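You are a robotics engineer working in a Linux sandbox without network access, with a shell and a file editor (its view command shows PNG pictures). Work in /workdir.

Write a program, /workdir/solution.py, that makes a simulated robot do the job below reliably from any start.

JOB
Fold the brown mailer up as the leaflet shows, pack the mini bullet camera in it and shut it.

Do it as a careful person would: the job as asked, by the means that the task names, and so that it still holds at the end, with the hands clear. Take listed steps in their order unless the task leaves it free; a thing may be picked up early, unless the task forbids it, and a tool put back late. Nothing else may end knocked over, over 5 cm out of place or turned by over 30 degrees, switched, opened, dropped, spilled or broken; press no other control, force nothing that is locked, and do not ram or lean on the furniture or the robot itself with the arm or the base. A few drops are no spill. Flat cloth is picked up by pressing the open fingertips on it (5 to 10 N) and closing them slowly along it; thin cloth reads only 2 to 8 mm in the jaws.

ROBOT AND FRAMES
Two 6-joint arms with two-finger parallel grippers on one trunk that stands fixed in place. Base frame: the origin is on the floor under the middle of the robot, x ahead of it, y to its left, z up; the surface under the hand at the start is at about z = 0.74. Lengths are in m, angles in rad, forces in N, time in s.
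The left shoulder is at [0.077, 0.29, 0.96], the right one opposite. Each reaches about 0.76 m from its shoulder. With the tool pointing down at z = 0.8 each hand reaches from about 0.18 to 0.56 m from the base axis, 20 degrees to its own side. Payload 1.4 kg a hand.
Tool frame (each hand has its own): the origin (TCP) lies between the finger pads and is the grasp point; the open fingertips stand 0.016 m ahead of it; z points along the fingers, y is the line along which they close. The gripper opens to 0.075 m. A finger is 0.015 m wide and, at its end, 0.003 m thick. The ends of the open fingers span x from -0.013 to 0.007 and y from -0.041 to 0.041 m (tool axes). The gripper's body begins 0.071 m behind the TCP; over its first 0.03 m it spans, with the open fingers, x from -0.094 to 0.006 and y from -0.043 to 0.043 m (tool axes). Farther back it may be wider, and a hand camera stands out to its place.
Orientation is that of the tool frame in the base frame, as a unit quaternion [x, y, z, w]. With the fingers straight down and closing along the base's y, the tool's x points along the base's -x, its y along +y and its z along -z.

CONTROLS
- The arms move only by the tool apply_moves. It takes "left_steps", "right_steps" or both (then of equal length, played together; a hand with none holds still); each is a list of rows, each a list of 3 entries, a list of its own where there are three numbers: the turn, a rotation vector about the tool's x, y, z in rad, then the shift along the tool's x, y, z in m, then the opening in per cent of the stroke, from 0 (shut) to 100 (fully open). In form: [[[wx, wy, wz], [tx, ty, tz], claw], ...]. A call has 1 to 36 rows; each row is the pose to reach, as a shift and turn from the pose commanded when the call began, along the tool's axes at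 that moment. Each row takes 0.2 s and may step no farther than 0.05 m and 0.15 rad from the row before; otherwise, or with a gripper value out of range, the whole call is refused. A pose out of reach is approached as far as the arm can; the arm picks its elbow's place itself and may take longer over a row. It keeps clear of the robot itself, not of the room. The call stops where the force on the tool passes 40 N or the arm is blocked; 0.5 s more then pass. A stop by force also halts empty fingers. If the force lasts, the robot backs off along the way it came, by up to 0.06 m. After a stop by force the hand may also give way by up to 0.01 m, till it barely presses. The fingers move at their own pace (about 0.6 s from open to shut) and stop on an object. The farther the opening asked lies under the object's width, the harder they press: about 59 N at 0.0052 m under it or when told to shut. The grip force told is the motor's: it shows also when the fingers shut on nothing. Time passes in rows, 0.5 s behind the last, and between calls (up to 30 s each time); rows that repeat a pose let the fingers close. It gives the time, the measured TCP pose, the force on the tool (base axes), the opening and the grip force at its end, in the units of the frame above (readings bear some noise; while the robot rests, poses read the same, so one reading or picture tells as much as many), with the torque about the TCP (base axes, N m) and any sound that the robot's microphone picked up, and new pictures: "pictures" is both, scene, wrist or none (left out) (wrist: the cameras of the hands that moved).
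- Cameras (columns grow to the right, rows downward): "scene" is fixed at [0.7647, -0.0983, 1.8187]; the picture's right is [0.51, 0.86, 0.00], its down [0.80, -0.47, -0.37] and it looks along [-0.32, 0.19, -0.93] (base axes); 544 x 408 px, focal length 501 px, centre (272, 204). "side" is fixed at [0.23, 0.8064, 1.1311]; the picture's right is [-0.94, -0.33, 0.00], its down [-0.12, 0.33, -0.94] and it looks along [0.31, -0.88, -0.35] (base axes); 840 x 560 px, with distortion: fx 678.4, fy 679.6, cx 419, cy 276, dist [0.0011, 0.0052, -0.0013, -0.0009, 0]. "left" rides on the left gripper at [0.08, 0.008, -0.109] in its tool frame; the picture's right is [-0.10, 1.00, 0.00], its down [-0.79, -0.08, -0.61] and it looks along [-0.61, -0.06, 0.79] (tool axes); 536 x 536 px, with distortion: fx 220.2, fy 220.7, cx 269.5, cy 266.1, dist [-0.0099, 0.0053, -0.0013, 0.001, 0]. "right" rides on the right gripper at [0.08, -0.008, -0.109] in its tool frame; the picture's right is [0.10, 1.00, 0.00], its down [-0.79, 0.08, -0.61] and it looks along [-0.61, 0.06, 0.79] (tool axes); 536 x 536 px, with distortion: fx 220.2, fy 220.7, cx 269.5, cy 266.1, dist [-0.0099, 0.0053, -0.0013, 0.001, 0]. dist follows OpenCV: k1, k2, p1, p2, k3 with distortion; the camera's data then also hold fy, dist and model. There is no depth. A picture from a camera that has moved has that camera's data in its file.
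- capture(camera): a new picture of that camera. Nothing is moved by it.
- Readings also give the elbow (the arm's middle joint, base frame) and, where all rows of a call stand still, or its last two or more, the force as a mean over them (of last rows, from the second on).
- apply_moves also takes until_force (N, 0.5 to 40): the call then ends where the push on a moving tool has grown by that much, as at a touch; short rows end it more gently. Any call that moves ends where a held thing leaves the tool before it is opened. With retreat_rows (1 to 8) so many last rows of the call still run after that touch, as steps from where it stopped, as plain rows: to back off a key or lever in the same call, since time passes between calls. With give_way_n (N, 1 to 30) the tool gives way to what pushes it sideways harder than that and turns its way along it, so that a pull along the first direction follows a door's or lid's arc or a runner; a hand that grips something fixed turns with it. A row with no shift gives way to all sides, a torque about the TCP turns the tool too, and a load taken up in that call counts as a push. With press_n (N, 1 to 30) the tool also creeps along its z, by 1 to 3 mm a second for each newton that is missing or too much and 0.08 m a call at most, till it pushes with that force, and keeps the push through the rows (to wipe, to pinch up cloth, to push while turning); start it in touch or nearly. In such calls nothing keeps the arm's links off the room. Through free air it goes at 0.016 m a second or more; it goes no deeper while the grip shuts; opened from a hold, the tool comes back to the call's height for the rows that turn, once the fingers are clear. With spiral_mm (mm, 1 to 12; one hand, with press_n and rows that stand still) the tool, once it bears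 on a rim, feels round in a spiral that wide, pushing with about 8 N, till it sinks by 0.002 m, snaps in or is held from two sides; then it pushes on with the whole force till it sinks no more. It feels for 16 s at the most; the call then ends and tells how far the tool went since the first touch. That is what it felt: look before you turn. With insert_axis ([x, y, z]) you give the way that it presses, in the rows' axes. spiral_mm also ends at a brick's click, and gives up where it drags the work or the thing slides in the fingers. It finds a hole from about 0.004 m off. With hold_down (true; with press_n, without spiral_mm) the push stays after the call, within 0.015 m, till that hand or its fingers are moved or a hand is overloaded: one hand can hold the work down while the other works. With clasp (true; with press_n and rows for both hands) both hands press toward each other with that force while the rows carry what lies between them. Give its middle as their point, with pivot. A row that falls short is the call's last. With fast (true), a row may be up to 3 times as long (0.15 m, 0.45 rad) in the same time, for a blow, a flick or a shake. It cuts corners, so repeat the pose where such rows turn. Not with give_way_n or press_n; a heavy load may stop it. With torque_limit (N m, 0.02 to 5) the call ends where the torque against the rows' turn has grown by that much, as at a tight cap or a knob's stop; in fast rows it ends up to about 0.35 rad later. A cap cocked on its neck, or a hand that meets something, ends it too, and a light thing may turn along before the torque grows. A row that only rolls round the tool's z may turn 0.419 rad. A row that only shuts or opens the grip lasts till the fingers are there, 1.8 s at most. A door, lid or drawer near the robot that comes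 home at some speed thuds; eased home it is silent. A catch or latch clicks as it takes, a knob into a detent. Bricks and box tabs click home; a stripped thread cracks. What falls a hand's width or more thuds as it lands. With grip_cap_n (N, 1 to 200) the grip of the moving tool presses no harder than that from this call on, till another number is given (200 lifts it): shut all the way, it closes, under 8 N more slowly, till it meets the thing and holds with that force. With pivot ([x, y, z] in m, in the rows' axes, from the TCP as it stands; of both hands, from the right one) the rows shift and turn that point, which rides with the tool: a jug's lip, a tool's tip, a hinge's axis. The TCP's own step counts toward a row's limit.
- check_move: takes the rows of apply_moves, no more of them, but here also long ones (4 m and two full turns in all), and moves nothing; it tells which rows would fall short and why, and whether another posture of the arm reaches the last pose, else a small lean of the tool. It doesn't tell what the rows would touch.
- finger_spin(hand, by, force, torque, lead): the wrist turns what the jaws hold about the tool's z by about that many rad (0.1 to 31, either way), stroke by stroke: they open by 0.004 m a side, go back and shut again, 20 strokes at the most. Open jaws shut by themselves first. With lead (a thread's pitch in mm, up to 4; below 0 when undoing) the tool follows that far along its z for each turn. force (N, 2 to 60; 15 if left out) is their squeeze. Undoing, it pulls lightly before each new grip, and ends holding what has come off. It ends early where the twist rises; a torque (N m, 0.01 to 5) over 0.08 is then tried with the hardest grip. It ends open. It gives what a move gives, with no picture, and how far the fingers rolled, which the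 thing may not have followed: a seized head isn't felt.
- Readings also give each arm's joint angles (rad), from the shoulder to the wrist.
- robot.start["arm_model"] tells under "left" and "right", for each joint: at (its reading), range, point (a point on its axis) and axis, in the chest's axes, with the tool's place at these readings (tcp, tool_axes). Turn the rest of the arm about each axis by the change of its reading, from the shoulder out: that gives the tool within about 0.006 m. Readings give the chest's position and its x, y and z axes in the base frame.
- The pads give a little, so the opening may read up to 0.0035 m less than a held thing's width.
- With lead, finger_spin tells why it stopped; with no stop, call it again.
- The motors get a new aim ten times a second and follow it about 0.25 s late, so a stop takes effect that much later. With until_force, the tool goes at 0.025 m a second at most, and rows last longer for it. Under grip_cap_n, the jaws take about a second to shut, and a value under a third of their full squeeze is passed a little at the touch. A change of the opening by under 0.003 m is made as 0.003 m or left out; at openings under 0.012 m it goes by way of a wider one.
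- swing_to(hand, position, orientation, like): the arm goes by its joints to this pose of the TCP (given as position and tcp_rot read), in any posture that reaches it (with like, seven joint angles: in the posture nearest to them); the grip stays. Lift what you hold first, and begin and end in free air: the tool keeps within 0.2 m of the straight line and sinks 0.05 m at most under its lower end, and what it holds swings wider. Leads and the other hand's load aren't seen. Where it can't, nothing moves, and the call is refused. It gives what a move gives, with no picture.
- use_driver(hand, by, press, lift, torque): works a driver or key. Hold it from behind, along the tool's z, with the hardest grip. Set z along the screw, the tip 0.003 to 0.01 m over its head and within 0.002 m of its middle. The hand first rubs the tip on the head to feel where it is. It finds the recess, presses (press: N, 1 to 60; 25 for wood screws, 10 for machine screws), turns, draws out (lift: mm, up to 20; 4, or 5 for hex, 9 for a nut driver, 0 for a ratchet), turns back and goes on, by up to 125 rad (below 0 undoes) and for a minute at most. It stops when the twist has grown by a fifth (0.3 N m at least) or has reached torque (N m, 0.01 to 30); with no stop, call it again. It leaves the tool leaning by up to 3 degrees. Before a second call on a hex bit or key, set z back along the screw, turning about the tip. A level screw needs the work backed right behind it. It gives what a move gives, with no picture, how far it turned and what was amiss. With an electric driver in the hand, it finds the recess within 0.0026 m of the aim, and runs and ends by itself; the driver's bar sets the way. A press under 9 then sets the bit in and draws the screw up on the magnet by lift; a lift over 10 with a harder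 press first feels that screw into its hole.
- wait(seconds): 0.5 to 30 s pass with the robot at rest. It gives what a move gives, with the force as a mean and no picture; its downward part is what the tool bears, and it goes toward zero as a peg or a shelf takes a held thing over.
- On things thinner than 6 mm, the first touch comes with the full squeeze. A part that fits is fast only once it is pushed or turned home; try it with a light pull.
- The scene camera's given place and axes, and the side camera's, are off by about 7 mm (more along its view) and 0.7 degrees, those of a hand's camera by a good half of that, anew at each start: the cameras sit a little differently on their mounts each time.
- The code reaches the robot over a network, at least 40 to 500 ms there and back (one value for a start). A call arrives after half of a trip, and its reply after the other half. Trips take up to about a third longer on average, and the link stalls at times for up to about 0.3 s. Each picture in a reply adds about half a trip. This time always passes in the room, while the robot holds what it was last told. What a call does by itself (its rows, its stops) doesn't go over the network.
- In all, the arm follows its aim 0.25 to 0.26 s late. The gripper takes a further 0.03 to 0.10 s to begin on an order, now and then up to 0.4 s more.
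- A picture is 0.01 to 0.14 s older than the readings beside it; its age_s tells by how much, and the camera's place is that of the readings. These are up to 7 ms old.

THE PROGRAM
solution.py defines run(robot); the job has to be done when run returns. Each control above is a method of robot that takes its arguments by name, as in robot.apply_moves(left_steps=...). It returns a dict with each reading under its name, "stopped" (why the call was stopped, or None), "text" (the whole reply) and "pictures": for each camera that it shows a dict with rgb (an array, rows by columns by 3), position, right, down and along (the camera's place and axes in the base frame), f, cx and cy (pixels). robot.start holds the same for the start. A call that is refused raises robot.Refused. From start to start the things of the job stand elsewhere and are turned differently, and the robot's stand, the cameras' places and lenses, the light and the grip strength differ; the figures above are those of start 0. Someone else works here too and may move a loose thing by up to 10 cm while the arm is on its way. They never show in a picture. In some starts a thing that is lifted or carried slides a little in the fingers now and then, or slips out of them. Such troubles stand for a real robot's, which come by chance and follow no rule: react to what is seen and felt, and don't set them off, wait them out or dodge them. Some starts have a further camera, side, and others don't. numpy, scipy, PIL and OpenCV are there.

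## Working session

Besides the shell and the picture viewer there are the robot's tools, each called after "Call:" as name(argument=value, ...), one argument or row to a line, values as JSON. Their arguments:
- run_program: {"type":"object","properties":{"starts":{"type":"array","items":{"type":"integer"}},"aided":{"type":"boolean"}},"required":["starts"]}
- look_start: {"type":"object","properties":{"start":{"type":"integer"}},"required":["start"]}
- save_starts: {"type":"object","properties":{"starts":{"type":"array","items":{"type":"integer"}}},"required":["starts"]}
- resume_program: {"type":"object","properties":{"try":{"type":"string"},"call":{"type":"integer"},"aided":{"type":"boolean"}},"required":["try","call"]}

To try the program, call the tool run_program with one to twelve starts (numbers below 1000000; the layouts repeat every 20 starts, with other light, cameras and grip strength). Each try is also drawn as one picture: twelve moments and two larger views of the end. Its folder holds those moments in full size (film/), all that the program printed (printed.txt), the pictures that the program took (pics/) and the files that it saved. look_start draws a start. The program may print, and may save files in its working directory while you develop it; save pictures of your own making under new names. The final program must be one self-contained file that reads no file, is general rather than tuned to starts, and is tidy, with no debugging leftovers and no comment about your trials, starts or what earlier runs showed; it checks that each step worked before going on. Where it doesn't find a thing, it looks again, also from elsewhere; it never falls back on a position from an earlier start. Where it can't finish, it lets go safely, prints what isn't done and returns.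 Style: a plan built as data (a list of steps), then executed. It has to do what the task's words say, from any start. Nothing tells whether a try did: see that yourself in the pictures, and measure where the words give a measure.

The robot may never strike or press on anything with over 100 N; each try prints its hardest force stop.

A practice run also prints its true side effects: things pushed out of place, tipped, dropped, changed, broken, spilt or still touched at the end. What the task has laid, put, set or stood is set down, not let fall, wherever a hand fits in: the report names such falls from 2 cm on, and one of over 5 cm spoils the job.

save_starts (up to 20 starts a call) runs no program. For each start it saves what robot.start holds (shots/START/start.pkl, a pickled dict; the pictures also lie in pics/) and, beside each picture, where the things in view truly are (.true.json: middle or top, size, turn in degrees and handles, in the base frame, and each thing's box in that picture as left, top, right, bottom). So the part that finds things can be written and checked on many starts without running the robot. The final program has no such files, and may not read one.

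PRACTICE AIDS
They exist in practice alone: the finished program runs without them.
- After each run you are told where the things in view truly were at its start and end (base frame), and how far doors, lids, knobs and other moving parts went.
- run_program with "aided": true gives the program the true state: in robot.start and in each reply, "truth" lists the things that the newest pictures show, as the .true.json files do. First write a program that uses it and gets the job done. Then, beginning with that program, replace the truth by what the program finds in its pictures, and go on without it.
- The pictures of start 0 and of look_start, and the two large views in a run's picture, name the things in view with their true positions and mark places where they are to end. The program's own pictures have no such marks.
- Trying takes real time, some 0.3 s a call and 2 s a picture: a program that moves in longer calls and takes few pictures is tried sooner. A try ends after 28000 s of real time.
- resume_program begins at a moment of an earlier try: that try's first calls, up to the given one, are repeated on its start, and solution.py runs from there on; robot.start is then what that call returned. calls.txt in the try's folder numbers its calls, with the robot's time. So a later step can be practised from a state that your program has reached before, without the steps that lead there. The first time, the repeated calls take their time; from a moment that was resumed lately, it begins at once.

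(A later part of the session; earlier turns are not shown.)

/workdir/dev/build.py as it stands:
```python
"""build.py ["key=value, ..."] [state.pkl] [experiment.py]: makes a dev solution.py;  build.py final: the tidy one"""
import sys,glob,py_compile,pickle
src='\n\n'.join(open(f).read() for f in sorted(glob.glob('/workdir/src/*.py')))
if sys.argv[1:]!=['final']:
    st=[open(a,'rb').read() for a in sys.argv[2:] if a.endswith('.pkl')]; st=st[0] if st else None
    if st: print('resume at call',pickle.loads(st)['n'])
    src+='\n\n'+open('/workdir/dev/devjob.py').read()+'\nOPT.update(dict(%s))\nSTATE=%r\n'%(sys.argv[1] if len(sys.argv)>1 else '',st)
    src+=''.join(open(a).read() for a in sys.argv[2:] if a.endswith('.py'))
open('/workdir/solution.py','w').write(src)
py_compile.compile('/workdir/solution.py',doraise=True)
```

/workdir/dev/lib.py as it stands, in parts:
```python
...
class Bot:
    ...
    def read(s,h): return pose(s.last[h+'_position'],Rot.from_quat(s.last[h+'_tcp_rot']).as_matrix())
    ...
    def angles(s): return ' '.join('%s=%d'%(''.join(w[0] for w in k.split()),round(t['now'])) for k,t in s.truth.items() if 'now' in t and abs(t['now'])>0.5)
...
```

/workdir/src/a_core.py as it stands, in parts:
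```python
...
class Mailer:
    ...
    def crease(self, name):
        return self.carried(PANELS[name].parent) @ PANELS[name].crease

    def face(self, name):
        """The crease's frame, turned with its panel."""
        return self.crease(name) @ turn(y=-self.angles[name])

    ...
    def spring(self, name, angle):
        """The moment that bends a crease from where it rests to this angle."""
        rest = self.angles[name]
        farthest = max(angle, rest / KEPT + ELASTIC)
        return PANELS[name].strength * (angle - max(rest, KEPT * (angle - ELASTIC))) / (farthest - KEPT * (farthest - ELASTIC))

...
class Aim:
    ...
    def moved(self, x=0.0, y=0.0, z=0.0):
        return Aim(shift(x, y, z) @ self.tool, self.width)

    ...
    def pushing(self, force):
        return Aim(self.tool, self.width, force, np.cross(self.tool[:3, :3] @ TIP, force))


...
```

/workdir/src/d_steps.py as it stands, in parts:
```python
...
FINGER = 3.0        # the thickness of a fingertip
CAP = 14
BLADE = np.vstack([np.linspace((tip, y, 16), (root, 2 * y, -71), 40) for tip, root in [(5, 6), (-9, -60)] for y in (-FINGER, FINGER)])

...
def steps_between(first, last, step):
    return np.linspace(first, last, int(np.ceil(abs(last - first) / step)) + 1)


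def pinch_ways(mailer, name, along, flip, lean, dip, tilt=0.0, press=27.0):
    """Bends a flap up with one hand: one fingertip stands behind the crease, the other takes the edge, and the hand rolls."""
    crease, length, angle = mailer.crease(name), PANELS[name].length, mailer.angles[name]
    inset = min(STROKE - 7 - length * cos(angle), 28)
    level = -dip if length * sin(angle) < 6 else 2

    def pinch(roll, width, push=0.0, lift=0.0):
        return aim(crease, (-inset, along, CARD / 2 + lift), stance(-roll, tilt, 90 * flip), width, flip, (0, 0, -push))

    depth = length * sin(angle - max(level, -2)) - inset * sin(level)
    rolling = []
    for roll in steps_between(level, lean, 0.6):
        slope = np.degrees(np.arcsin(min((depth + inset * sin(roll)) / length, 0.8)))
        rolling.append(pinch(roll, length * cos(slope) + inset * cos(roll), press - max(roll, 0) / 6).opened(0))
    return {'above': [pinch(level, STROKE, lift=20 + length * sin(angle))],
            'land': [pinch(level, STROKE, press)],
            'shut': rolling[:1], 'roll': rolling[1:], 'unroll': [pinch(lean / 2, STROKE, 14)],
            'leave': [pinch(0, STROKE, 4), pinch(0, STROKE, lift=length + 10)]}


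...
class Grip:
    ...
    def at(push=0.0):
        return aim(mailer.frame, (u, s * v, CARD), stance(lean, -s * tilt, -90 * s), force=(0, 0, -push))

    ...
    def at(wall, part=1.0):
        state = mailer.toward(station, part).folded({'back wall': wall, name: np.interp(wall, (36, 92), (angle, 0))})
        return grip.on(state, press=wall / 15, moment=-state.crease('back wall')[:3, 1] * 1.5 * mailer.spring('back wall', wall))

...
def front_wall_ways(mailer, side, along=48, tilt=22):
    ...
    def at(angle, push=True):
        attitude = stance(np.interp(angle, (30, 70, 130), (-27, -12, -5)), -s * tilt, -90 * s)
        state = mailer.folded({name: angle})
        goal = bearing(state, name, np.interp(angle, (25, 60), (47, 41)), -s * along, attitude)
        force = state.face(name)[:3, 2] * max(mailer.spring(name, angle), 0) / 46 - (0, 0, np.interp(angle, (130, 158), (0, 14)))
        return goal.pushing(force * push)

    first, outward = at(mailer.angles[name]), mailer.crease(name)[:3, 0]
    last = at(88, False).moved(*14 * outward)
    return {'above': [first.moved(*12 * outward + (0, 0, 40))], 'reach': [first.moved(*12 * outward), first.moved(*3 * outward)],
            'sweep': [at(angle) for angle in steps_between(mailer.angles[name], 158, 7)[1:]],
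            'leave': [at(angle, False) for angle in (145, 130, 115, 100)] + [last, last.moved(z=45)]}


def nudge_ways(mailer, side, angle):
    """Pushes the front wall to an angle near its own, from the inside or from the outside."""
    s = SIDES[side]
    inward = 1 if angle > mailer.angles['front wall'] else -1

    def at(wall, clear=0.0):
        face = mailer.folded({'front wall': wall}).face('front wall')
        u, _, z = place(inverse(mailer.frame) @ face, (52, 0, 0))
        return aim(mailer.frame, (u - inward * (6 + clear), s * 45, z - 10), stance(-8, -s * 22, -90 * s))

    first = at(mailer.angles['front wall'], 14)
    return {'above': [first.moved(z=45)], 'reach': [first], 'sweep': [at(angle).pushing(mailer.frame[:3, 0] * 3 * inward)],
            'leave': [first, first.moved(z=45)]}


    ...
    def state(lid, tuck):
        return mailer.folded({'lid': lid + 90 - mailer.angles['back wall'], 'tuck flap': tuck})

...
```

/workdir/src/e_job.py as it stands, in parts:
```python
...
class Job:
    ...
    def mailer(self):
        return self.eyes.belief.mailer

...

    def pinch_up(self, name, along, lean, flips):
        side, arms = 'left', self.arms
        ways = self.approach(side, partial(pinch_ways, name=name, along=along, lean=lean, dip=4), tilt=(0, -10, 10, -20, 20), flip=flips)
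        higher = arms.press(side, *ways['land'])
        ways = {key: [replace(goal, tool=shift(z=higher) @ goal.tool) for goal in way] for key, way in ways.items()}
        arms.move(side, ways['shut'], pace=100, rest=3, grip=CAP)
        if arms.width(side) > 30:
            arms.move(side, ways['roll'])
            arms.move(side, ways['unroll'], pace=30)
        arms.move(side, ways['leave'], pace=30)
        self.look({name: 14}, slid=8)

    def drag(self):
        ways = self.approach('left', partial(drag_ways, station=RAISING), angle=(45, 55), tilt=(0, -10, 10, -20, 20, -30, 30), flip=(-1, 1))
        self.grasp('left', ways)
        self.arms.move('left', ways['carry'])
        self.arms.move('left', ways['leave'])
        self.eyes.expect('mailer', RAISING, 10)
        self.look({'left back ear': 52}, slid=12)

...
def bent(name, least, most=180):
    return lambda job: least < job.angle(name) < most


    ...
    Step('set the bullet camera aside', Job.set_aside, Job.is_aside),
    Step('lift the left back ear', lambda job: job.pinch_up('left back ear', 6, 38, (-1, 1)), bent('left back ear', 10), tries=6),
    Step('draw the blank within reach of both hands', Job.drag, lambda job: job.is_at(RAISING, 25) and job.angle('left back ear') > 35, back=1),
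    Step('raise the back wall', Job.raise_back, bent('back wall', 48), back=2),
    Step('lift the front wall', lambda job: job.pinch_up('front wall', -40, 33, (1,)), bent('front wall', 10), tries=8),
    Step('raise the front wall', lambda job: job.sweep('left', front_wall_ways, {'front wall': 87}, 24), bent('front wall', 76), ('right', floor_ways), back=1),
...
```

Call:
run_program(
  starts=[0],
  aided=true,
)

```text
start 0: the program ran to its end; ended at 282 s after 246 calls; force stops 0; side effects: none; picture: runs/060_start0/film.png
truly, at the start (base frame, m): brown mailer middle [0.401, 0.1, 0.741], turned -80.0 degrees; mini bullet camera middle [0.537, -0.235, 0.761], turned 145.0 degrees; brown mailer inside top [0.405, 0.101, 0.743], turned -80.0 degrees; brown mailer front wall middle [0.319, 0.086, 0.741], turned to 0.0 degrees (shut 90.0, open 0.0); brown mailer left front ear middle [0.301, 0.199, 0.741], turned to -0.0 degrees (shut 90.0, open 0.0); brown mailer left outer wall middle [0.38, 0.221, 0.741], turned to -0.0 degrees (shut 90.0, open 0.0); brown mailer right front ear middle [0.339, -0.025, 0.741], turned to -0.0 degrees (shut 90.0, open 0.0); brown mailer left wall top middle [0.375, 0.253, 0.741], turned to 0.0 degrees (shut 90.0, open 0.0); brown mailer back wall middle [0.483, 0.114, 0.741], turned to -0.0 degrees (shut 90.0, open 0.0); brown mailer left inner wall middle [0.369, 0.284, 0.741], turned to 0.0 degrees (shut 90.0, open 0.0); brown mailer right outer wall middle [0.421, -0.02, 0.741], turned to -0.0 degrees (shut 90.0, open 0.0); brown mailer left back ear middle [0.462, 0.226, 0.741], turned to 0.0 degrees (shut 90.0, open 0.0); brown mailer right wall top middle [0.427, -0.052, 0.741], turned to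 0.0 degrees (shut 90.0, open 0.0); brown mailer right back ear middle [0.5, 0.002, 0.741], turned to 0.0 degrees (shut 90.0, open 0.0); brown mailer right inner wall middle [0.432, -0.084, 0.741], turned to 0.0 degrees (shut 90.0, open 0.0); brown mailer lid middle [0.563, 0.128, 0.741], turned to -0.0 degrees (shut 90.0, open 0.0)
truly, at the end (base frame, m): brown mailer middle [0.4, 0.019, 0.741], turned -98.0 degrees; mini bullet camera middle [0.409, -0.417, 0.761], turned 0.0 degrees; brown mailer inside top [0.404, 0.018, 0.743], turned -98.0 degrees; brown mailer left inner wall middle [0.426, 0.203, 0.743], turned to -0.0 degrees (shut 90.0, open 0.0); brown mailer right inner wall middle [0.374, -0.166, 0.742], turned to -0.0 degrees (shut 90.0, open 0.0); brown mailer left wall top middle [0.422, 0.172, 0.742], turned to 0.9 degrees (shut 90.0, open 0.0); brown mailer left front ear middle [0.336, 0.142, 0.75], turned to 1.3 degrees (shut 90.0, open 0.0); brown mailer right wall top middle [0.378, -0.135, 0.742], turned to -0.0 degrees (shut 90.0, open 0.0); brown mailer left outer wall middle [0.417, 0.14, 0.742], turned to 0.4 degrees (shut 90.0, open 0.0); brown mailer right lid wing middle [0.494, -0.099, 0.837], turned to 0.2 degrees (shut 90.0, open 0.0); brown mailer right back ear middle [0.451, -0.103, 0.766], turned to 0.2 degrees (shut 90.0, open 0.0); brown mailer right outer wall middle [0.383, -0.103, 0.742], turned to 0.1 degrees (shut 90.0, open 0.0); brown mailer left back ear middle [0.475, 0.121, 0.77], turned to 21.7 degrees (shut 90.0, open 0.0); brown mailer left lid wing middle [0.524, 0.105, 0.837], turned to -1.5 degrees (shut 90.0, open 0.0); brown mailer right front ear middle [0.305, -0.083, 0.75], turned to 0.4 degrees (shut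 90.0, open 0.0); brown mailer front wall middle [0.319, 0.03, 0.75], turned to 16.6 degrees (shut 90.0, open 0.0)
truly, parts that move: brown mailer front wall turns from 90 (shut) to 0 (open) degrees: 0 at the start, 0 to 42.2 on the way, 16.6 at the end; brown mailer left front ear turns from 90 (shut) to 0 (open) degrees: -0 at the start, -0 to 1.7 on the way, 1.3 at the end; brown mailer left outer wall turns from 90 (shut) to 0 (open) degrees: -0 at the start, -1 to 1.8 on the way, 0.4 at the end; brown mailer right front ear turns from 90 (shut) to 0 (open) degrees: -0 at the start, -0 to 0.5 on the way, 0.4 at the end; brown mailer left wall top turns from 90 (shut) to 0 (open) degrees: 0 at the start, -0.1 to 1 on the way, 0.9 at the end; brown mailer back wall turns from 90 (shut) to 0 (open) degrees: -0 at the start, -0 to 129.2 on the way, 60.4 at the end; brown mailer left inner wall turns from 90 (shut) to 0 (open) degrees: 0 at the start, -0.1 to 0 on the way, -0 at the end; brown mailer right outer wall turns from 90 (shut) to 0 (open) degrees: -0 at the start, -0 to 0.5 on the way, 0.1 at the end
left []
```

```bash
cd /workdir; cat runs/060_start0/dev.txt | cut -c1-220
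```

```text
S0 #0 find the blank and the bullet camera
  I0 item 546 -233 144 true 537 -235 761 145
S1 #12 set the bullet camera aside
  I1 item 548 -230 144 true 537 -235 761 145
  I2 item 414 -420 0 true 409 -417 761 0
S2 #26 lift the left back ear
  L3 #34 ssl q0.96 0s |  @401 100 10 | d 8 0 -0  
    #36 l tip 77 108 19 err 0 0 -1 F -2 1 0 w75 g0 |  @401 100 10
    #38 l tip 76 108 11 err -1 1 1 F 1 0 1 w75 g0 |  @401 100 10
    #40 l tip 75 109 3 err -2 1 9 F -2 1 8 w75 g0 |  @401 100 10
    #42 l tip 71 114 -1 err -6 6 -1 F 0 -2 23 w74 g0 |  @401 100 10
    #44 l tip 70 112 -3 err -8 8 -4 F -1 0 27 w67 g12 |  @400 103 10
    #46 l tip 70 110 -1 err -7 6 -5 F -1 4 27 w67 g10 | lbe=4 @400 103 10
    #48 l tip 72 109 5 err -5 5 -2 F -1 3 26 w66 g16 | lbe=10 @400 102 10
    #50 l tip 72 98 6 err -5 -5 -4 F 0 -1 23 w43 g0 | lbe=0 @400 104 10
    #52 l tip 74 84 3 err -3 -18 -10 F -1 -3 20 w0 g3 |  @400 109 10
    #54 l tip 74 83 3 err -3 -17 -13 F -2 -2 20 w0 g1 |  @400 109 10
    #56 l tip 75 82 3 err -3 -17 -15 F -2 0 18 w0 g2 |  @400 109 10
    #58 l tip 74 81 4 err -3 -16 -17 F -2 0 17 w0 g2 |  @400 109 10
    #60 l tip 75 80 4 err -3 -14 -18 F -2 0 17 w0 g1 |  @400 109 10
    #62 l tip 75 116 17 err -3 10 2 F 2 -2 14 w74 g0 |  @400 109 10
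    #64 l tip 76 110 62 err -1 2 0 F 0 -1 -1 w75 g0 |  @400 109 10
  L4 #68 sslr q0.97 1s |  @400 109 10 | d 9 -1 0  
  L5 #72 ssl q0.96 0s |  @400 109 10 | d 9 -1 0  
    #74 l tip 73 110 18 err -4 2 -1 F 1 0 1 w75 g0 |  @400 109 10
    #76 l tip 74 109 9 err -3 2 -0 F -2 1 1 w75 g0 |  @400 109 10
    #78 l tip 79 109 9 err 1 1 -0 F -2 1 1 w75 g0 |  @400 109 10
    #80 l tip 78 109 2 err 1 1 8 F -3 0 8 w75 g0 |  @400 109 10
    #82 l tip 73 113 -2 err -4 5 -1 F 1 -5 23 w74 g0 |  @400 109 10
    #84 l tip 73 112 -2 err -4 8 -1 F -1 0 26 w67 g9 |  @400 111 10
    #86 l tip 72 109 -3 err -5 5 -6 F -1 3 27 w67 g9 | lbe=3 @400 111 10
    #88 l tip 74 108 4 err -3 4 -2 F -1 1 26 w66 g15 | lbe=11 @400 111 10
    #90 l tip 74 106 7 err -4 3 -2 F 0 1 27 w65 g10 | lbe=18 @400 111 10
    #92 l tip 75 105 11 err -2 3 -1 F -1 2 24 w62 g8 | lbe=26 @400 111 10
    #94 l tip 76 111 12 err -2 10 -2 F 2 1 23 w48 g10 | lbe=28 @400 111 10
    #96 l tip 76 109 14 err -2 11 -3 F -1 3 21 w46 g12 | lbe=33 @400 111 10
    #98 l tip 76 107 16 err -2 11 -3 F -3 5 22 w46 g11 | lbe=39 @399 111 10
    #100 l tip 76 106 18 err -1 11 -3 F -1 4 21 w46 g10 | lbe=43 @399 111 10
    #102 l tip 77 124 17 err -1 18 3 F 3 0 13 w74 g0 | lbe=18 @399 111 10
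    #104 l tip 79 112 61 err 2 4 1 F 0 0 -0 w74 g0 | lbe=15 @399 111 10
  L6 #108 sslr q0.97 1s |  @399 111 10 | d 10 -1 0  
S3 #108 draw the blank within reach of both hands
  L7 #112 ssl q0.95 0s |  @399 111 10 | d 9 1 0  
  L8 #121 sslr q0.94 1s | lbe=37 @368 66 42 | d 9 0 0  
S2 #121 lift the left back ear
S3 #121 draw the blank within reach of both hands
  L9 #125 ssl q0.93 0s |  @368 66 42 | d 9 0 0  
  L10 #134 sslr q0.94 1s | lbe=48 @356 70 42 | d 10 0 0  
S4 #134 raise the back wall
  L11 #138 ssl q0.91 0s |  @356 70 42 | d 11 0 0  
  L12 #145 ssr q0.90 1s | bw=32 lbe=70 @334 30 1 | d 11 0 1  
  L13 #149 ssr q0.89 0s |  @334 30 1 | d 9 -1 0  
  L14 #166 sslr q0.96 1s | bw=67 lbe=22 llw=-2 @406 19 -8 | d 9 -1 -0  
S5 #166 lift the front wall
  L15 #172 ssl q0.97 0s | l=-2 @406 19 -8 | d 9 -1 -0  
    #174 l tip -81 39 18 err 0 -1 -2 F 3 -3 -2 w75 g0 |  @406 19 -8
    #176 l tip -82 40 9 err -1 0 -1 F -2 1 1 w75 g0 |  @406 19 -8
    #178 l tip -83 40 1 err -2 0 7 F 0 1 8 w75 g0 |  @406 19 -8
    #180 l tip -89 42 -2 err -8 2 -0 F 7 0 25 w74 g0 |  @406 19 -8
    #182 l tip -87 44 -6 err -9 4 -4 F -1 0 29 w65 g14 |  @405 19 -8
    #184 l tip -84 43 -2 err -6 3 -3 F -2 0 27 w65 g12 | fw=4 @405 19 -8
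    #186 l tip -82 41 3 err -4 1 -1 F -2 0 26 w64 g12 | fw=10 @405 19 -8
    #188 l tip -81 41 7 err -4 1 -1 F -3 1 25 w64 g9 | fw=16 @405 19 -8
    #190 l tip -79 41 10 err -3 1 -1 F -3 0 24 w63 g15 | fw=22 @405 19 -8
    #192 l tip -67 38 5 err 7 -2 -9 F 5 -1 22 w21 g0 | fw=7 @402 19 -8
    #194 l tip -61 38 0 err 13 -2 -16 F -2 1 17 w0 g19 |  @399 19 -8
    #196 l tip -60 38 1 err 12 -2 -18 F -1 1 18 w0 g19 | bw=60 @399 19 -8
    #198 l tip -95 39 14 err -15 -1 3 F 2 -2 15 w74 g0 |  @399 19 -8
    #200 l tip -83 38 67 err -1 -2 -1 F -1 0 -2 w75 g0 |  @400 19 -8
  L16 #204 sslr q0.97 1s |  @400 19 -8 | d 8 -1 -0  
  L17 #209 ssl q0.96 0s |  @400 19 -8 | d 8 -1 -0  
    #211 l tip -82 41 24 err -1 1 -2 F 1 -1 0 w75 g0 |  @400 19 -8
    #213 l tip -83 40 8 err -2 0 -1 F 0 0 1 w75 g0 |  @400 19 -8
    #215 l tip -84 42 8 err -3 2 -2 F -3 2 1 w75 g0 |  @400 19 -8
    #217 l tip -81 40 1 err 0 0 6 F 0 0 7 w75 g0 |  @400 19 -8
    #219 l tip -88 42 -3 err -7 2 -0 F 6 0 25 w74 g0 |  @400 19 -8
    #221 l tip -87 43 -6 err -10 3 -4 F 0 1 26 w65 g10 |  @399 19 -8
    #223 l tip -82 42 -1 err -5 2 -2 F -3 -1 27 w65 g17 | fw=11 @399 19 -8
    #225 l tip -80 41 3 err -3 1 -1 F -2 0 27 w64 g14 | fw=18 @399 19 -8
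    #227 l tip -79 40 6 err -3 0 -1 F -2 -1 27 w64 g11 | fw=24 @399 19 -8
    #229 l tip -78 40 9 err -3 0 -1 F -4 0 25 w62 g9 | fw=30 @399 19 -8
    #231 l tip -80 40 11 err -6 0 -2 F -4 0 22 w54 g13 | fw=32 @400 19 -8
    #233 l tip -79 40 13 err -6 0 -3 F -5 2 23 w54 g13 | fw=38 @400 19 -8
    #235 l tip -77 40 15 err -6 0 -3 F -4 1 21 w54 g13 | fw=42 @400 19 -8
    #237 l tip -91 41 13 err -12 1 2 F 1 -1 15 w74 g0 | fw=17 @400 19 -8
    #239 l tip -82 41 66 err -1 1 -2 F 0 0 -1 w75 g0 |  @400 19 -8
  L18 #243 sslr q0.98 1s |  @400 19 -8 | d 8 -1 -0  
END []
    #245 l tip -82 43 114 err 0 1 -1 F 2 -2 -1 w75 g0 |  @400 19 -8
```

```bash
cd /workdir && python3 - <<'E'
p='src/d_steps.py'; s=open(p).read()
s=s.replace("tilt=0.0, press=27.0):","tilt=0.0, press=31.0):").replace("CAP = 14\n","")
s=s.replace("press - max(roll, 0) / 6","press - max(roll, 0) / 8")
old=s[s.index("        force = state.face(name)[:3, 2] * max(mailer.spring(name, angle), 0) / 46"):s.index("def nudge_ways")]
new='''        force = state.face(name)[:3, 2] * max(mailer.spring(name, angle), 0) / 46 - (0, 0, np.interp(angle, (130, 158), (0, 14)))
        return goal.pushing((force - outward * np.interp(angle, (30, 55), (4, 0))) * push)

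    outward = mailer.crease(name)[:3, 0]
    first, last = at(mailer.angles[name]), at(88, False).moved(*14 * outward)
    return {'above': [first.moved(*12 * outward + (0, 0, 40))], 'reach': [first.moved(*12 * outward), first.moved(), first],
            'sweep': [at(angle) for angle in steps_between(mailer.angles[name], 158, 5)[1:]],
            'leave': [at(angle, False) for angle in (145, 130, 115, 100)] + [last, last.moved(z=45)]}


'''
s=s.replace(old,new)
open(p,'w').write(s)
p='src/e_job.py'; s=open(p).read()
s=s.replace("def pinch_up(self, name, along, lean, flips):","def pinch_up(self, name, along, lean, flips, squeeze):").replace("grip=CAP","grip=squeeze")
s=s.replace("job.pinch_up('left back ear', 6, 38, (-1, 1)), bent('left back ear', 10)","job.pinch_up('left back ear', 6, 42, (-1, 1), 9), bent('left back ear', 19)")
s=s.replace("job.pinch_up('front wall', -40, 33, (1,)), bent('front wall', 10)","job.pinch_up('front wall', -40, 33, (1,), 11), bent('front wall', 14)")
s=s.replace("angle=(45, 55), tilt","angle=(50, 60, 70), tilt")
open(p,'w').write(s)
E
python3 dev/dry.py 2>&1 | sed 's/S6:.*//'
```

```text
0 ['lift the left back ear'] rows 745 pics 30 2s | 
1 ['lift the left back ear'] rows 737 pics 30 1s | 
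2 ['lift the left back ear'] rows 742 pics 30 1s | 
3 ['lift the left back ear'] rows 733 pics 30 1s | 
4 ['lift the left back ear'] rows 741 pics 30 1s | 
5 ['lift the left back ear'] rows 757 pics 30 1s | 
6 ['lift the left back ear'] rows 737 pics 30 1s | 
7 ['lift the left back ear'] rows 741 pics 30 2s | 
8 ['lift the left back ear'] rows 753 pics 30 1s | 
9 ['lift the left back ear'] rows 744 pics 30 3s | 
10 ['lift the left back ear'] rows 748 pics 30 1s | 
11 ['lift the left back ear'] rows 738 pics 30 1s | S0:0.08/99
12 ['lift the left back ear'] rows 743 pics 30 1s | 
13 ['lift the left back ear'] rows 744 pics 30 1s | 
14 ['lift the left back ear'] rows 748 pics 30 2s | 
15 ['lift the left back ear'] rows 748 pics 30 1s | 
16 ['lift the left back ear'] rows 749 pics 30 1s | 
17 ['lift the left back ear'] rows 737 pics 30 1s | 
18 ['lift the left back ear'] rows 760 pics 30 1s | 
19 ['lift the left back ear'] rows 737 pics 30 1s | 
```

```bash
cd /workdir && sed -i "s/self.look({name: 14}, slid=8)/self.look({name: max(self.angle(name), 20)}, slid=8)/" src/e_job.py && python3 dev/dry.py 2>&1 | sed 's/S6:.*//'
```

```text
0 [] rows 1901 pics 137 4s | 
1 [] rows 1902 pics 137 4s | 
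2 [] rows 1897 pics 137 4s | 
3 [] rows 1888 pics 137 4s | 
4 [] rows 1896 pics 137 4s | 
5 [] rows 1907 pics 137 4s | 
6 [] rows 1889 pics 137 4s | 
7 [] rows 1896 pics 137 4s | 
8 [] rows 1913 pics 137 4s | 
9 [] rows 1893 pics 137 4s | 
10 [] rows 1898 pics 137 4s | 
11 [] rows 1891 pics 137 4s | S0:0.08/99 
12 [] rows 1900 pics 137 4s | 
13 [] rows 1898 pics 137 4s | 
14 [] rows 1907 pics 137 5s | S3:0.27/-4 S4:0.29/7 
15 [] rows 1905 pics 137 4s | 
16 [] rows 1896 pics 137 4s | 
17 [] rows 1889 pics 137 4s | 
18 [] rows 1912 pics 137 4s | 
19 [] rows 1895 pics 137 4s | 
```

```bash
cd /workdir && python3 dev/build.py "oracle=True,last=6"
```

```text
(no output)
```

Call:
run_program(
  starts=[1,5,13,14],
  aided=true,
)

```text
start 1: the program ran to its end; ended at 167 s after 163 calls; force stops 0; side effects: none; picture: runs/061_start1/film.png
truly, at the start (base frame, m): brown mailer middle [0.338, 0.14, 0.741], turned -128.0 degrees; mini bullet camera middle [0.375, -0.235, 0.761], turned -69.0 degrees; brown mailer inside top [0.341, 0.138, 0.743], turned -128.0 degrees; brown mailer right back ear middle [0.333, 0.0, 0.741], turned to 0.0 degrees (shut 90.0, open 0.0); brown mailer right lid wing middle [0.406, -0.042, 0.741], turned to 0.0 degrees (shut 90.0, open 0.0); brown mailer right inner wall middle [0.224, -0.007, 0.741], turned to 0.0 degrees (shut 90.0, open 0.0); brown mailer right wall top middle [0.243, 0.018, 0.741], turned to 0.0 degrees (shut 90.0, open 0.0); brown mailer front wall middle [0.273, 0.191, 0.741], turned to 0.0 degrees (shut 90.0, open 0.0); brown mailer right outer wall middle [0.263, 0.043, 0.741], turned to -0.0 degrees (shut 90.0, open 0.0); brown mailer left front ear middle [0.343, 0.28, 0.741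], turned to -0.0 degrees (shut 90.0, open 0.0); brown mailer right front ear middle [0.204, 0.1, 0.741], turned to -0.0 degrees (shut 90.0, open 0.0); brown mailer lid middle [0.468, 0.04, 0.741], turned to -0.0 degrees (shut 90.0, open 0.0); brown mailer back wall middle [0.404, 0.089, 0.741], turned to -0.0 degrees (shut 90.0, open 0.0); brown mailer left outer wall middle [0.413, 0.237, 0.741], turned to -0.0 degrees (shut 90.0, open 0.0); brown mailer left wall top middle [0.433, 0.263, 0.741], turned to 0.0 degrees (shut 90.0, open 0.0); brown mailer tuck flap middle [0.53, -0.008, 0.741], turned to -0.0 degrees (shut 90.0, open 0.0)
truly, at the end (base frame, m): brown mailer middle [0.338, 0.14, 0.741], turned -128.0 degrees; mini bullet camera middle [0.375, -0.235, 0.761], turned -69.0 degrees; brown mailer inside top [0.341, 0.138, 0.743], turned -128.0 degrees; brown mailer left front ear middle [0.343, 0.28, 0.741], turned to -0.0 degrees (shut 90.0, open 0.0); brown mailer left wall top middle [0.433, 0.263, 0.741], turned to 0.0 degrees (shut 90.0, open 0.0); brown mailer left outer wall middle [0.413, 0.237, 0.741], turned to -0.0 degrees (shut 90.0, open 0.0); brown mailer left inner wall middle [0.452, 0.288, 0.741], turned to 0.0 degrees (shut 90.0, open 0.0); brown mailer front wall middle [0.273, 0.191, 0.741], turned to 0.0 degrees (shut 90.0, open 0.0); brown mailer left back ear middle [0.472, 0.18, 0.741], turned to 0.0 degrees (shut 90.0, open 0.0); brown mailer back wall middle [0.404, 0.089, 0.741], turned to -0.0 degrees (shut 90.0, open 0.0); brown mailer left lid wing middle [0.532, 0.121, 0.741], turned to 0.0 degrees (shut 90.0, open 0.0); brown mailer right front ear middle [0.204, 0.1, 0.741], turned to -0.0 degrees (shut 90.0, open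 0.0); brown mailer right lid wing middle [0.406, -0.042, 0.741], turned to 0.0 degrees (shut 90.0, open 0.0); brown mailer right outer wall middle [0.263, 0.043, 0.741], turned to -0.0 degrees (shut 90.0, open 0.0); brown mailer lid middle [0.468, 0.04, 0.741], turned to -0.0 degrees (shut 90.0, open 0.0); brown mailer right back ear middle [0.333, 0.0, 0.741], turned to 0.0 degrees (shut 90.0, open 0.0)
truly, parts that move: brown mailer right back ear turns from 90 (shut) to 0 (open) degrees: 0 at the start, 0 to 0 on the way, 0 at the end; brown mailer right lid wing turns from 90 (shut) to 0 (open) degrees: 0 at the start, 0 to 0 on the way, 0 at the end; brown mailer right inner wall turns from 90 (shut) to 0 (open) degrees: 0 at the start, 0 to 0 on the way, 0 at the end; brown mailer right wall top turns from 90 (shut) to 0 (open) degrees: 0 at the start, 0 to 0 on the way, 0 at the end; brown mailer front wall turns from 90 (shut) to 0 (open) degrees: 0 at the start, 0 to 0 on the way, 0 at the end; brown mailer right outer wall turns from 90 (shut) to 0 (open) degrees: -0 at the start, -0 to -0 on the way, -0 at the end; brown mailer left front ear turns from 90 (shut) to 0 (open) degrees: -0 at the start, -0 to -0 on the way, -0 at the end; brown mailer right front ear turns from 90 (shut) to 0 (open) degrees: -0 at the start, -0 to -0 on the way, -0 at the end
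set the bullet camera aside: things keep moving
set the bullet camera aside: things keep moving
set the bullet camera aside: things keep moving
left ['set the bullet camera aside']

start 5: the program ran to its end; ended at 343 s after 218 calls; force stops 1, the hardest at 40 N; side effects: none; picture: runs/061_start5/film.png
truly, at the start (base frame, m): brown mailer middle [0.297, 0.05, 0.741], turned -95.0 degrees; mini bullet camera middle [0.393, -0.268, 0.761], turned 108.0 degrees; brown mailer inside top [0.301, 0.05, 0.743], turned -95.0 degrees; brown mailer back wall middle [0.38, 0.043, 0.741], turned to -0.0 degrees (shut 90.0, open 0.0); brown mailer right inner wall middle [0.281, -0.136, 0.741], turned to 0.0 degrees (shut 90.0, open 0.0); brown mailer left outer wall middle [0.308, 0.172, 0.741], turned to -0.0 degrees (shut 90.0, open 0.0); brown mailer left back ear middle [0.389, 0.156, 0.741], turned to 0.0 degrees (shut 90.0, open 0.0); brown mailer right wall top middle [0.284, -0.104, 0.741], turned to 0.0 degrees (shut 90.0, open 0.0); brown mailer front wall middle [0.215, 0.058, 0.741], turned to 0.0 degrees (shut 90.0, open 0.0); brown mailer left wall top middle [0.311, 0.204, 0.741], turned to 0.0 degrees (shut 90.0, open 0.0); brown mailer right back ear middle [0.369, -0.07, 0.741], turned to 0.0 degrees (shut 90.0, open 0.0); brown mailer left front ear middle [0.226, 0.171, 0.741], turned to -0.0 degrees (shut 90.0, open 0.0); brown mailer right outer wall middle [0.287, -0.072, 0.741], turned to -0.0 degrees (shut 90.0, open 0.0); brown mailer lid middle [0.461, 0.036, 0.741], turned to -0.0 degrees (shut 90.0, open 0.0); brown mailer left lid wing middle [0.471, 0.138, 0.741], turned to 0.0 degrees (shut 90.0, open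 0.0); brown mailer left inner wall middle [0.314, 0.236, 0.741], turned to 0.0 degrees (shut 90.0, open 0.0)
truly, at the end (base frame, m): brown mailer middle [0.474, -0.013, 0.741], turned -138.0 degrees; mini bullet camera middle [0.411, -0.42, 0.761], turned 1.0 degrees; brown mailer inside top [0.477, -0.016, 0.743], turned -138.0 degrees; brown mailer right lid wing middle [0.471, -0.165, 0.837], turned to 0.0 degrees (shut 90.0, open 0.0); brown mailer right back ear middle [0.435, -0.14, 0.765], turned to -0.1 degrees (shut 90.0, open 0.0); brown mailer right inner wall middle [0.335, -0.137, 0.742], turned to -0.0 degrees (shut 90.0, open 0.0); brown mailer right wall top middle [0.359, -0.116, 0.742], turned to -0.0 degrees (shut 90.0, open 0.0); brown mailer right outer wall middle [0.383, -0.095, 0.742], turned to 0.0 degrees (shut 90.0, open 0.0); brown mailer tuck flap middle [0.575, -0.126, 0.903], turned to -1.3 degrees (shut 90.0, open 0.0); brown mailer left front ear middle [0.516, 0.111, 0.767], turned to -0.4 degrees (shut 90.0, open 0.0); brown mailer lid middle [0.548, -0.096, 0.836], turned to -0.7 degrees (shut 90.0, open 0.0); brown mailer right front ear middle [0.346, -0.04, 0.767], turned to -0.4 degrees (shut 90.0, open 0.0); brown mailer front wall middle [0.431, 0.036, 0.768], turned to 66.5 degrees (shut 90.0, open 0.0); brown mailer back wall middle [0.52, -0.065, 0.767], turned to 59.6 degrees (shut 90.0, open 0.0); brown mailer left outer wall middle [0.566, 0.068, 0.742], turned to 0.0 degrees (shut 90.0, open 0.0); brown mailer left wall top middle [0.59, 0.089, 0.742], turned to 0.4 degrees (shut 90.0, open 0.0)
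truly, parts that move: brown mailer back wall turns from 90 (shut) to 0 (open) degrees: -0 at the start, -0.1 to 130 on the way, 59.6 at the end; brown mailer right inner wall turns from 90 (shut) to 0 (open) degrees: 0 at the start, 0 to 0 on the way, -0 at the end; brown mailer left outer wall turns from 90 (shut) to 0 (open) degrees: -0 at the start, -1.9 to 1.7 on the way, 0 at the end; brown mailer left back ear turns from 90 (shut) to 0 (open) degrees: 0 at the start, 0 to 96 on the way, 20.8 at the end; brown mailer right wall top turns from 90 (shut) to 0 (open) degrees: 0 at the start, 0 to 0 on the way, -0 at the end; brown mailer front wall turns from 90 (shut) to 0 (open) degrees: 0 at the start, 0 to 112.5 on the way, 66.5 at the end; brown mailer left wall top turns from 90 (shut) to 0 (open) degrees: 0 at the start, 0 to 1.7 on the way, 0.4 at the end; brown mailer right back ear turns from 90 (shut) to 0 (open) degrees: 0 at the start, -0.1 to 0 on the way, -0.1 at the end
raise the front wall: the left arm was stopped: stopped in row 3 (right hand): the force on the tool passed its limit at 40 N (the readings are from after the stop); the commanded pose is now the measured one
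left ['raise the front wall']

start 13: the program ran to its end; ended at 170 s after 100 calls; force stops 0; side effects: none; picture: runs/061_start13/film.png
truly, at the start (base frame, m): brown mailer middle [0.249, 0.291, 0.741], turned -107.0 degrees; mini bullet camera middle [0.435, -0.058, 0.761], turned -66.0 degrees; brown mailer inside top [0.253, 0.29, 0.743], turned -107.0 degrees; brown mailer left outer wall middle [0.285, 0.409, 0.741], turned to -0.0 degrees (shut 90.0, open 0.0); brown mailer left front ear middle [0.205, 0.424, 0.741], turned to -0.0 degrees (shut 90.0, open 0.0); brown mailer left wall top middle [0.295, 0.439, 0.741], turned to 0.0 degrees (shut 90.0, open 0.0); brown mailer front wall middle [0.17, 0.316, 0.741], turned to 0.0 degrees (shut 90.0, open 0.0); brown mailer left inner wall middle [0.304, 0.47, 0.741], turned to 0.0 degrees (shut 90.0, open 0.0); brown mailer left back ear middle [0.361, 0.376, 0.741], turned to 0.0 degrees (shut 90.0, open 0.0); brown mailer back wall middle [0.328, 0.267, 0.741], turned to -0.0 degrees (shut 90.0, open 0.0); brown mailer left lid wing middle [0.437, 0.341, 0.741], turned to 0.0 degrees (shut 90.0, open 0.0); brown mailer right front ear middle [0.137, 0.207, 0.741], turned to -0.0 degrees (shut 90.0, open 0.0); brown mailer right outer wall middle [0.213, 0.174, 0.741], turned to -0.0 degrees (shut 90.0, open 0.0); brown mailer lid middle [0.406, 0.243, 0.741], turned to -0.0 degrees (shut 90.0, open 0.0); brown mailer right back ear middle [0.293, 0.159, 0.741], turned to 0.0 degrees (shut 90.0, open 0.0); brown mailer right wall top middle [0.203, 0.144, 0.741], turned to 0.0 degrees (shut 90.0, open 0.0)
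truly, at the end (base frame, m): brown mailer middle [0.311, 0.076, 0.742], turned -49.0 degrees; mini bullet camera middle [0.428, -0.407, 0.761], turned -179.0 degrees; brown mailer inside top [0.314, 0.079, 0.743], turned -49.0 degrees; brown mailer left lid wing middle [0.367, 0.263, 0.742], turned to 0.2 degrees (shut 90.0, open 0.0); brown mailer left back ear middle [0.303, 0.208, 0.76], turned to 52.4 degrees (shut 90.0, open 0.0); brown mailer lid middle [0.435, 0.185, 0.742], turned to 0.3 degrees (shut 90.0, open 0.0); brown mailer tuck flap middle [0.493, 0.236, 0.742], turned to 0.0 degrees (shut 90.0, open 0.0); brown mailer back wall middle [0.374, 0.131, 0.741], turned to -0.0 degrees (shut 90.0, open 0.0); brown mailer left wall top middle [0.209, 0.192, 0.742], turned to 0.0 degrees (shut 90.0, open 0.0); brown mailer left outer wall middle [0.23, 0.168, 0.742], turned to 0.0 degrees (shut 90.0, open 0.0); brown mailer left inner wall middle [0.188, 0.216, 0.742], turned to -0.0 degrees (shut 90.0, open 0.0); brown mailer right front ear middle [0.325, -0.063, 0.742], turned to 0.1 degrees (shut 90.0, open 0.0); brown mailer right inner wall middle [0.435, -0.064, 0.742], turned to 0.0 degrees (shut 90.0, open 0.0); brown mailer right lid wing middle [0.503, 0.108, 0.742], turned to 0.0 degrees (shut 90.0, open 0.0); brown mailer right wall top middle [0.414, -0.04, 0.742], turned to -0.0 degrees (shut 90.0, open 0.0); brown mailer left front ear middle [0.175, 0.107, 0.742], turned to 0.0 degrees (shut 90.0, open 0.0)
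truly, parts that move: brown mailer left outer wall turns from 90 (shut) to 0 (open) degrees: -0 at the start, -0 to 0.1 on the way, 0 at the end; brown mailer left front ear turns from 90 (shut) to 0 (open) degrees: -0 at the start, -0 to -0 on the way, 0 at the end; brown mailer left wall top turns from 90 (shut) to 0 (open) degrees: 0 at the start, 0 to 0 on the way, 0 at the end; brown mailer front wall turns from 90 (shut) to 0 (open) degrees: 0 at the start, 0 to 0 on the way, -0 at the end; brown mailer left inner wall turns from 90 (shut) to 0 (open) degrees: 0 at the start, 0 to 0 on the way, -0 at the end; brown mailer left back ear turns from 90 (shut) to 0 (open) degrees: 0 at the start, 0 to 99.2 on the way, 52.4 at the end; brown mailer back wall turns from 90 (shut) to 0 (open) degrees: -0 at the start, -0 to 0.2 on the way, -0 at the end; brown mailer left lid wing turns from 90 (shut) to 0 (open) degrees: 0 at the start, 0 to 0.2 on the way, 0.2 at the end
left ['draw the blank within reach of both hands']

start 14: the program ran to its end; ended at 174 s after 112 calls; force stops 1, the hardest at 40 N; side effects: none; picture: runs/061_start14/film.png
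truly, at the start (base frame, m): brown mailer middle [0.415, 0.076, 0.741], turned -124.0 degrees; mini bullet camera middle [0.545, -0.183, 0.761], turned -25.0 degrees; brown mailer inside top [0.419, 0.074, 0.743], turned -124.0 degrees; brown mailer front wall middle [0.347, 0.122, 0.741], turned to 0.0 degrees (shut 90.0, open 0.0); brown mailer right front ear middle [0.284, 0.027, 0.741], turned to -0.0 degrees (shut 90.0, open 0.0); brown mailer left front ear middle [0.411, 0.216, 0.741], turned to -0.0 degrees (shut 90.0, open 0.0); brown mailer right outer wall middle [0.347, -0.025, 0.741], turned to -0.0 degrees (shut 90.0, open 0.0); brown mailer left outer wall middle [0.484, 0.178, 0.741], turned to -0.0 degrees (shut 90.0, open 0.0); brown mailer right wall top middle [0.329, -0.052, 0.741], turned to 0.0 degrees (shut 90.0, open 0.0); brown mailer left wall top middle [0.502, 0.205, 0.741], turned to 0.0 degrees (shut 90.0, open 0.0); brown mailer back wall middle [0.484, 0.03, 0.741], turned to -0.0 degrees (shut 90.0, open 0.0); brown mailer right inner wall middle [0.311, -0.079, 0.741], turned to 0.0 degrees (shut 90.0, open 0.0); brown mailer left inner wall middle [0.52, 0.231, 0.741], turned to 0.0 degrees (shut 90.0, open 0.0); brown mailer right back ear middle [0.42, -0.064, 0.741], turned to 0.0 degrees (shut 90.0, open 0.0); brown mailer left back ear middle [0.546, 0.125, 0.741], turned to 0.0 degrees (shut 90.0, open 0.0); brown mailer lid middle [0.552, -0.016, 0.741], turned to -0.0 degrees (shut 90.0, open 0.0)
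truly, at the end (base frame, m): brown mailer middle [0.396, 0.042, 0.742], turned -49.0 degrees; mini bullet camera middle [0.424, -0.42, 0.761], turned -179.0 degrees; brown mailer inside top [0.399, 0.044, 0.743], turned -49.0 degrees; brown mailer left back ear middle [0.386, 0.177, 0.757], turned to 40.8 degrees (shut 90.0, open 0.0); brown mailer left lid wing middle [0.452, 0.228, 0.742], turned to 0.2 degrees (shut 90.0, open 0.0); brown mailer left inner wall middle [0.272, 0.182, 0.742], turned to -0.0 degrees (shut 90.0, open 0.0); brown mailer left wall top middle [0.293, 0.158, 0.742], turned to 0.1 degrees (shut 90.0, open 0.0); brown mailer left outer wall middle [0.315, 0.134, 0.742], turned to 0.0 degrees (shut 90.0, open 0.0); brown mailer right front ear middle [0.409, -0.097, 0.742], turned to 0.4 degrees (shut 90.0, open 0.0); brown mailer lid middle [0.519, 0.15, 0.742], turned to 0.0 degrees (shut 90.0, open 0.0); brown mailer back wall middle [0.458, 0.097, 0.742], turned to -0.0 degrees (shut 90.0, open 0.0); brown mailer tuck flap middle [0.578, 0.202, 0.742], turned to -0.0 degrees (shut 90.0, open 0.0); brown mailer right inner wall middle [0.519, -0.098, 0.742], turned to 0.0 degrees (shut 90.0, open 0.0); brown mailer left front ear middle [0.259, 0.073, 0.742], turned to 0.0 degrees (shut 90.0, open 0.0); brown mailer right wall top middle [0.498, -0.075, 0.741], turned to 0.0 degrees (shut 90.0, open 0.0); brown mailer right outer wall middle [0.476, -0.05, 0.742], turned to -0.0 degrees (shut 90.0, open 0.0)
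truly, parts that move: brown mailer front wall turns from 90 (shut) to 0 (open) degrees: 0 at the start, 0 to 0 on the way, -0 at the end; brown mailer right front ear turns from 90 (shut) to 0 (open) degrees: -0 at the start, -0 to 0.4 on the way, 0.4 at the end; brown mailer left front ear turns from 90 (shut) to 0 (open) degrees: -0 at the start, -0 to -0 on the way, 0 at the end; brown mailer right outer wall turns from 90 (shut) to 0 (open) degrees: -0 at the start, -0 to 0.4 on the way, -0 at the end; brown mailer left outer wall turns from 90 (shut) to 0 (open) degrees: -0 at the start, -0 to 0.2 on the way, 0 at the end; brown mailer right wall top turns from 90 (shut) to 0 (open) degrees: 0 at the start, 0 to 0 on the way, 0 at the end; brown mailer left wall top turns from 90 (shut) to 0 (open) degrees: 0 at the start, 0 to 0.1 on the way, 0.1 at the end; brown mailer back wall turns from 90 (shut) to 0 (open) degrees: -0 at the start, -0 to 2.1 on the way, -0 at the end
draw the blank within reach of both hands: the left arm was stopped: stopped in row 2 (left hand): the force on the tool passed its limit at 40 N (the readings are from after the stop); the commanded pose is now the measured one
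left ['draw the blank within reach of both hands']
```

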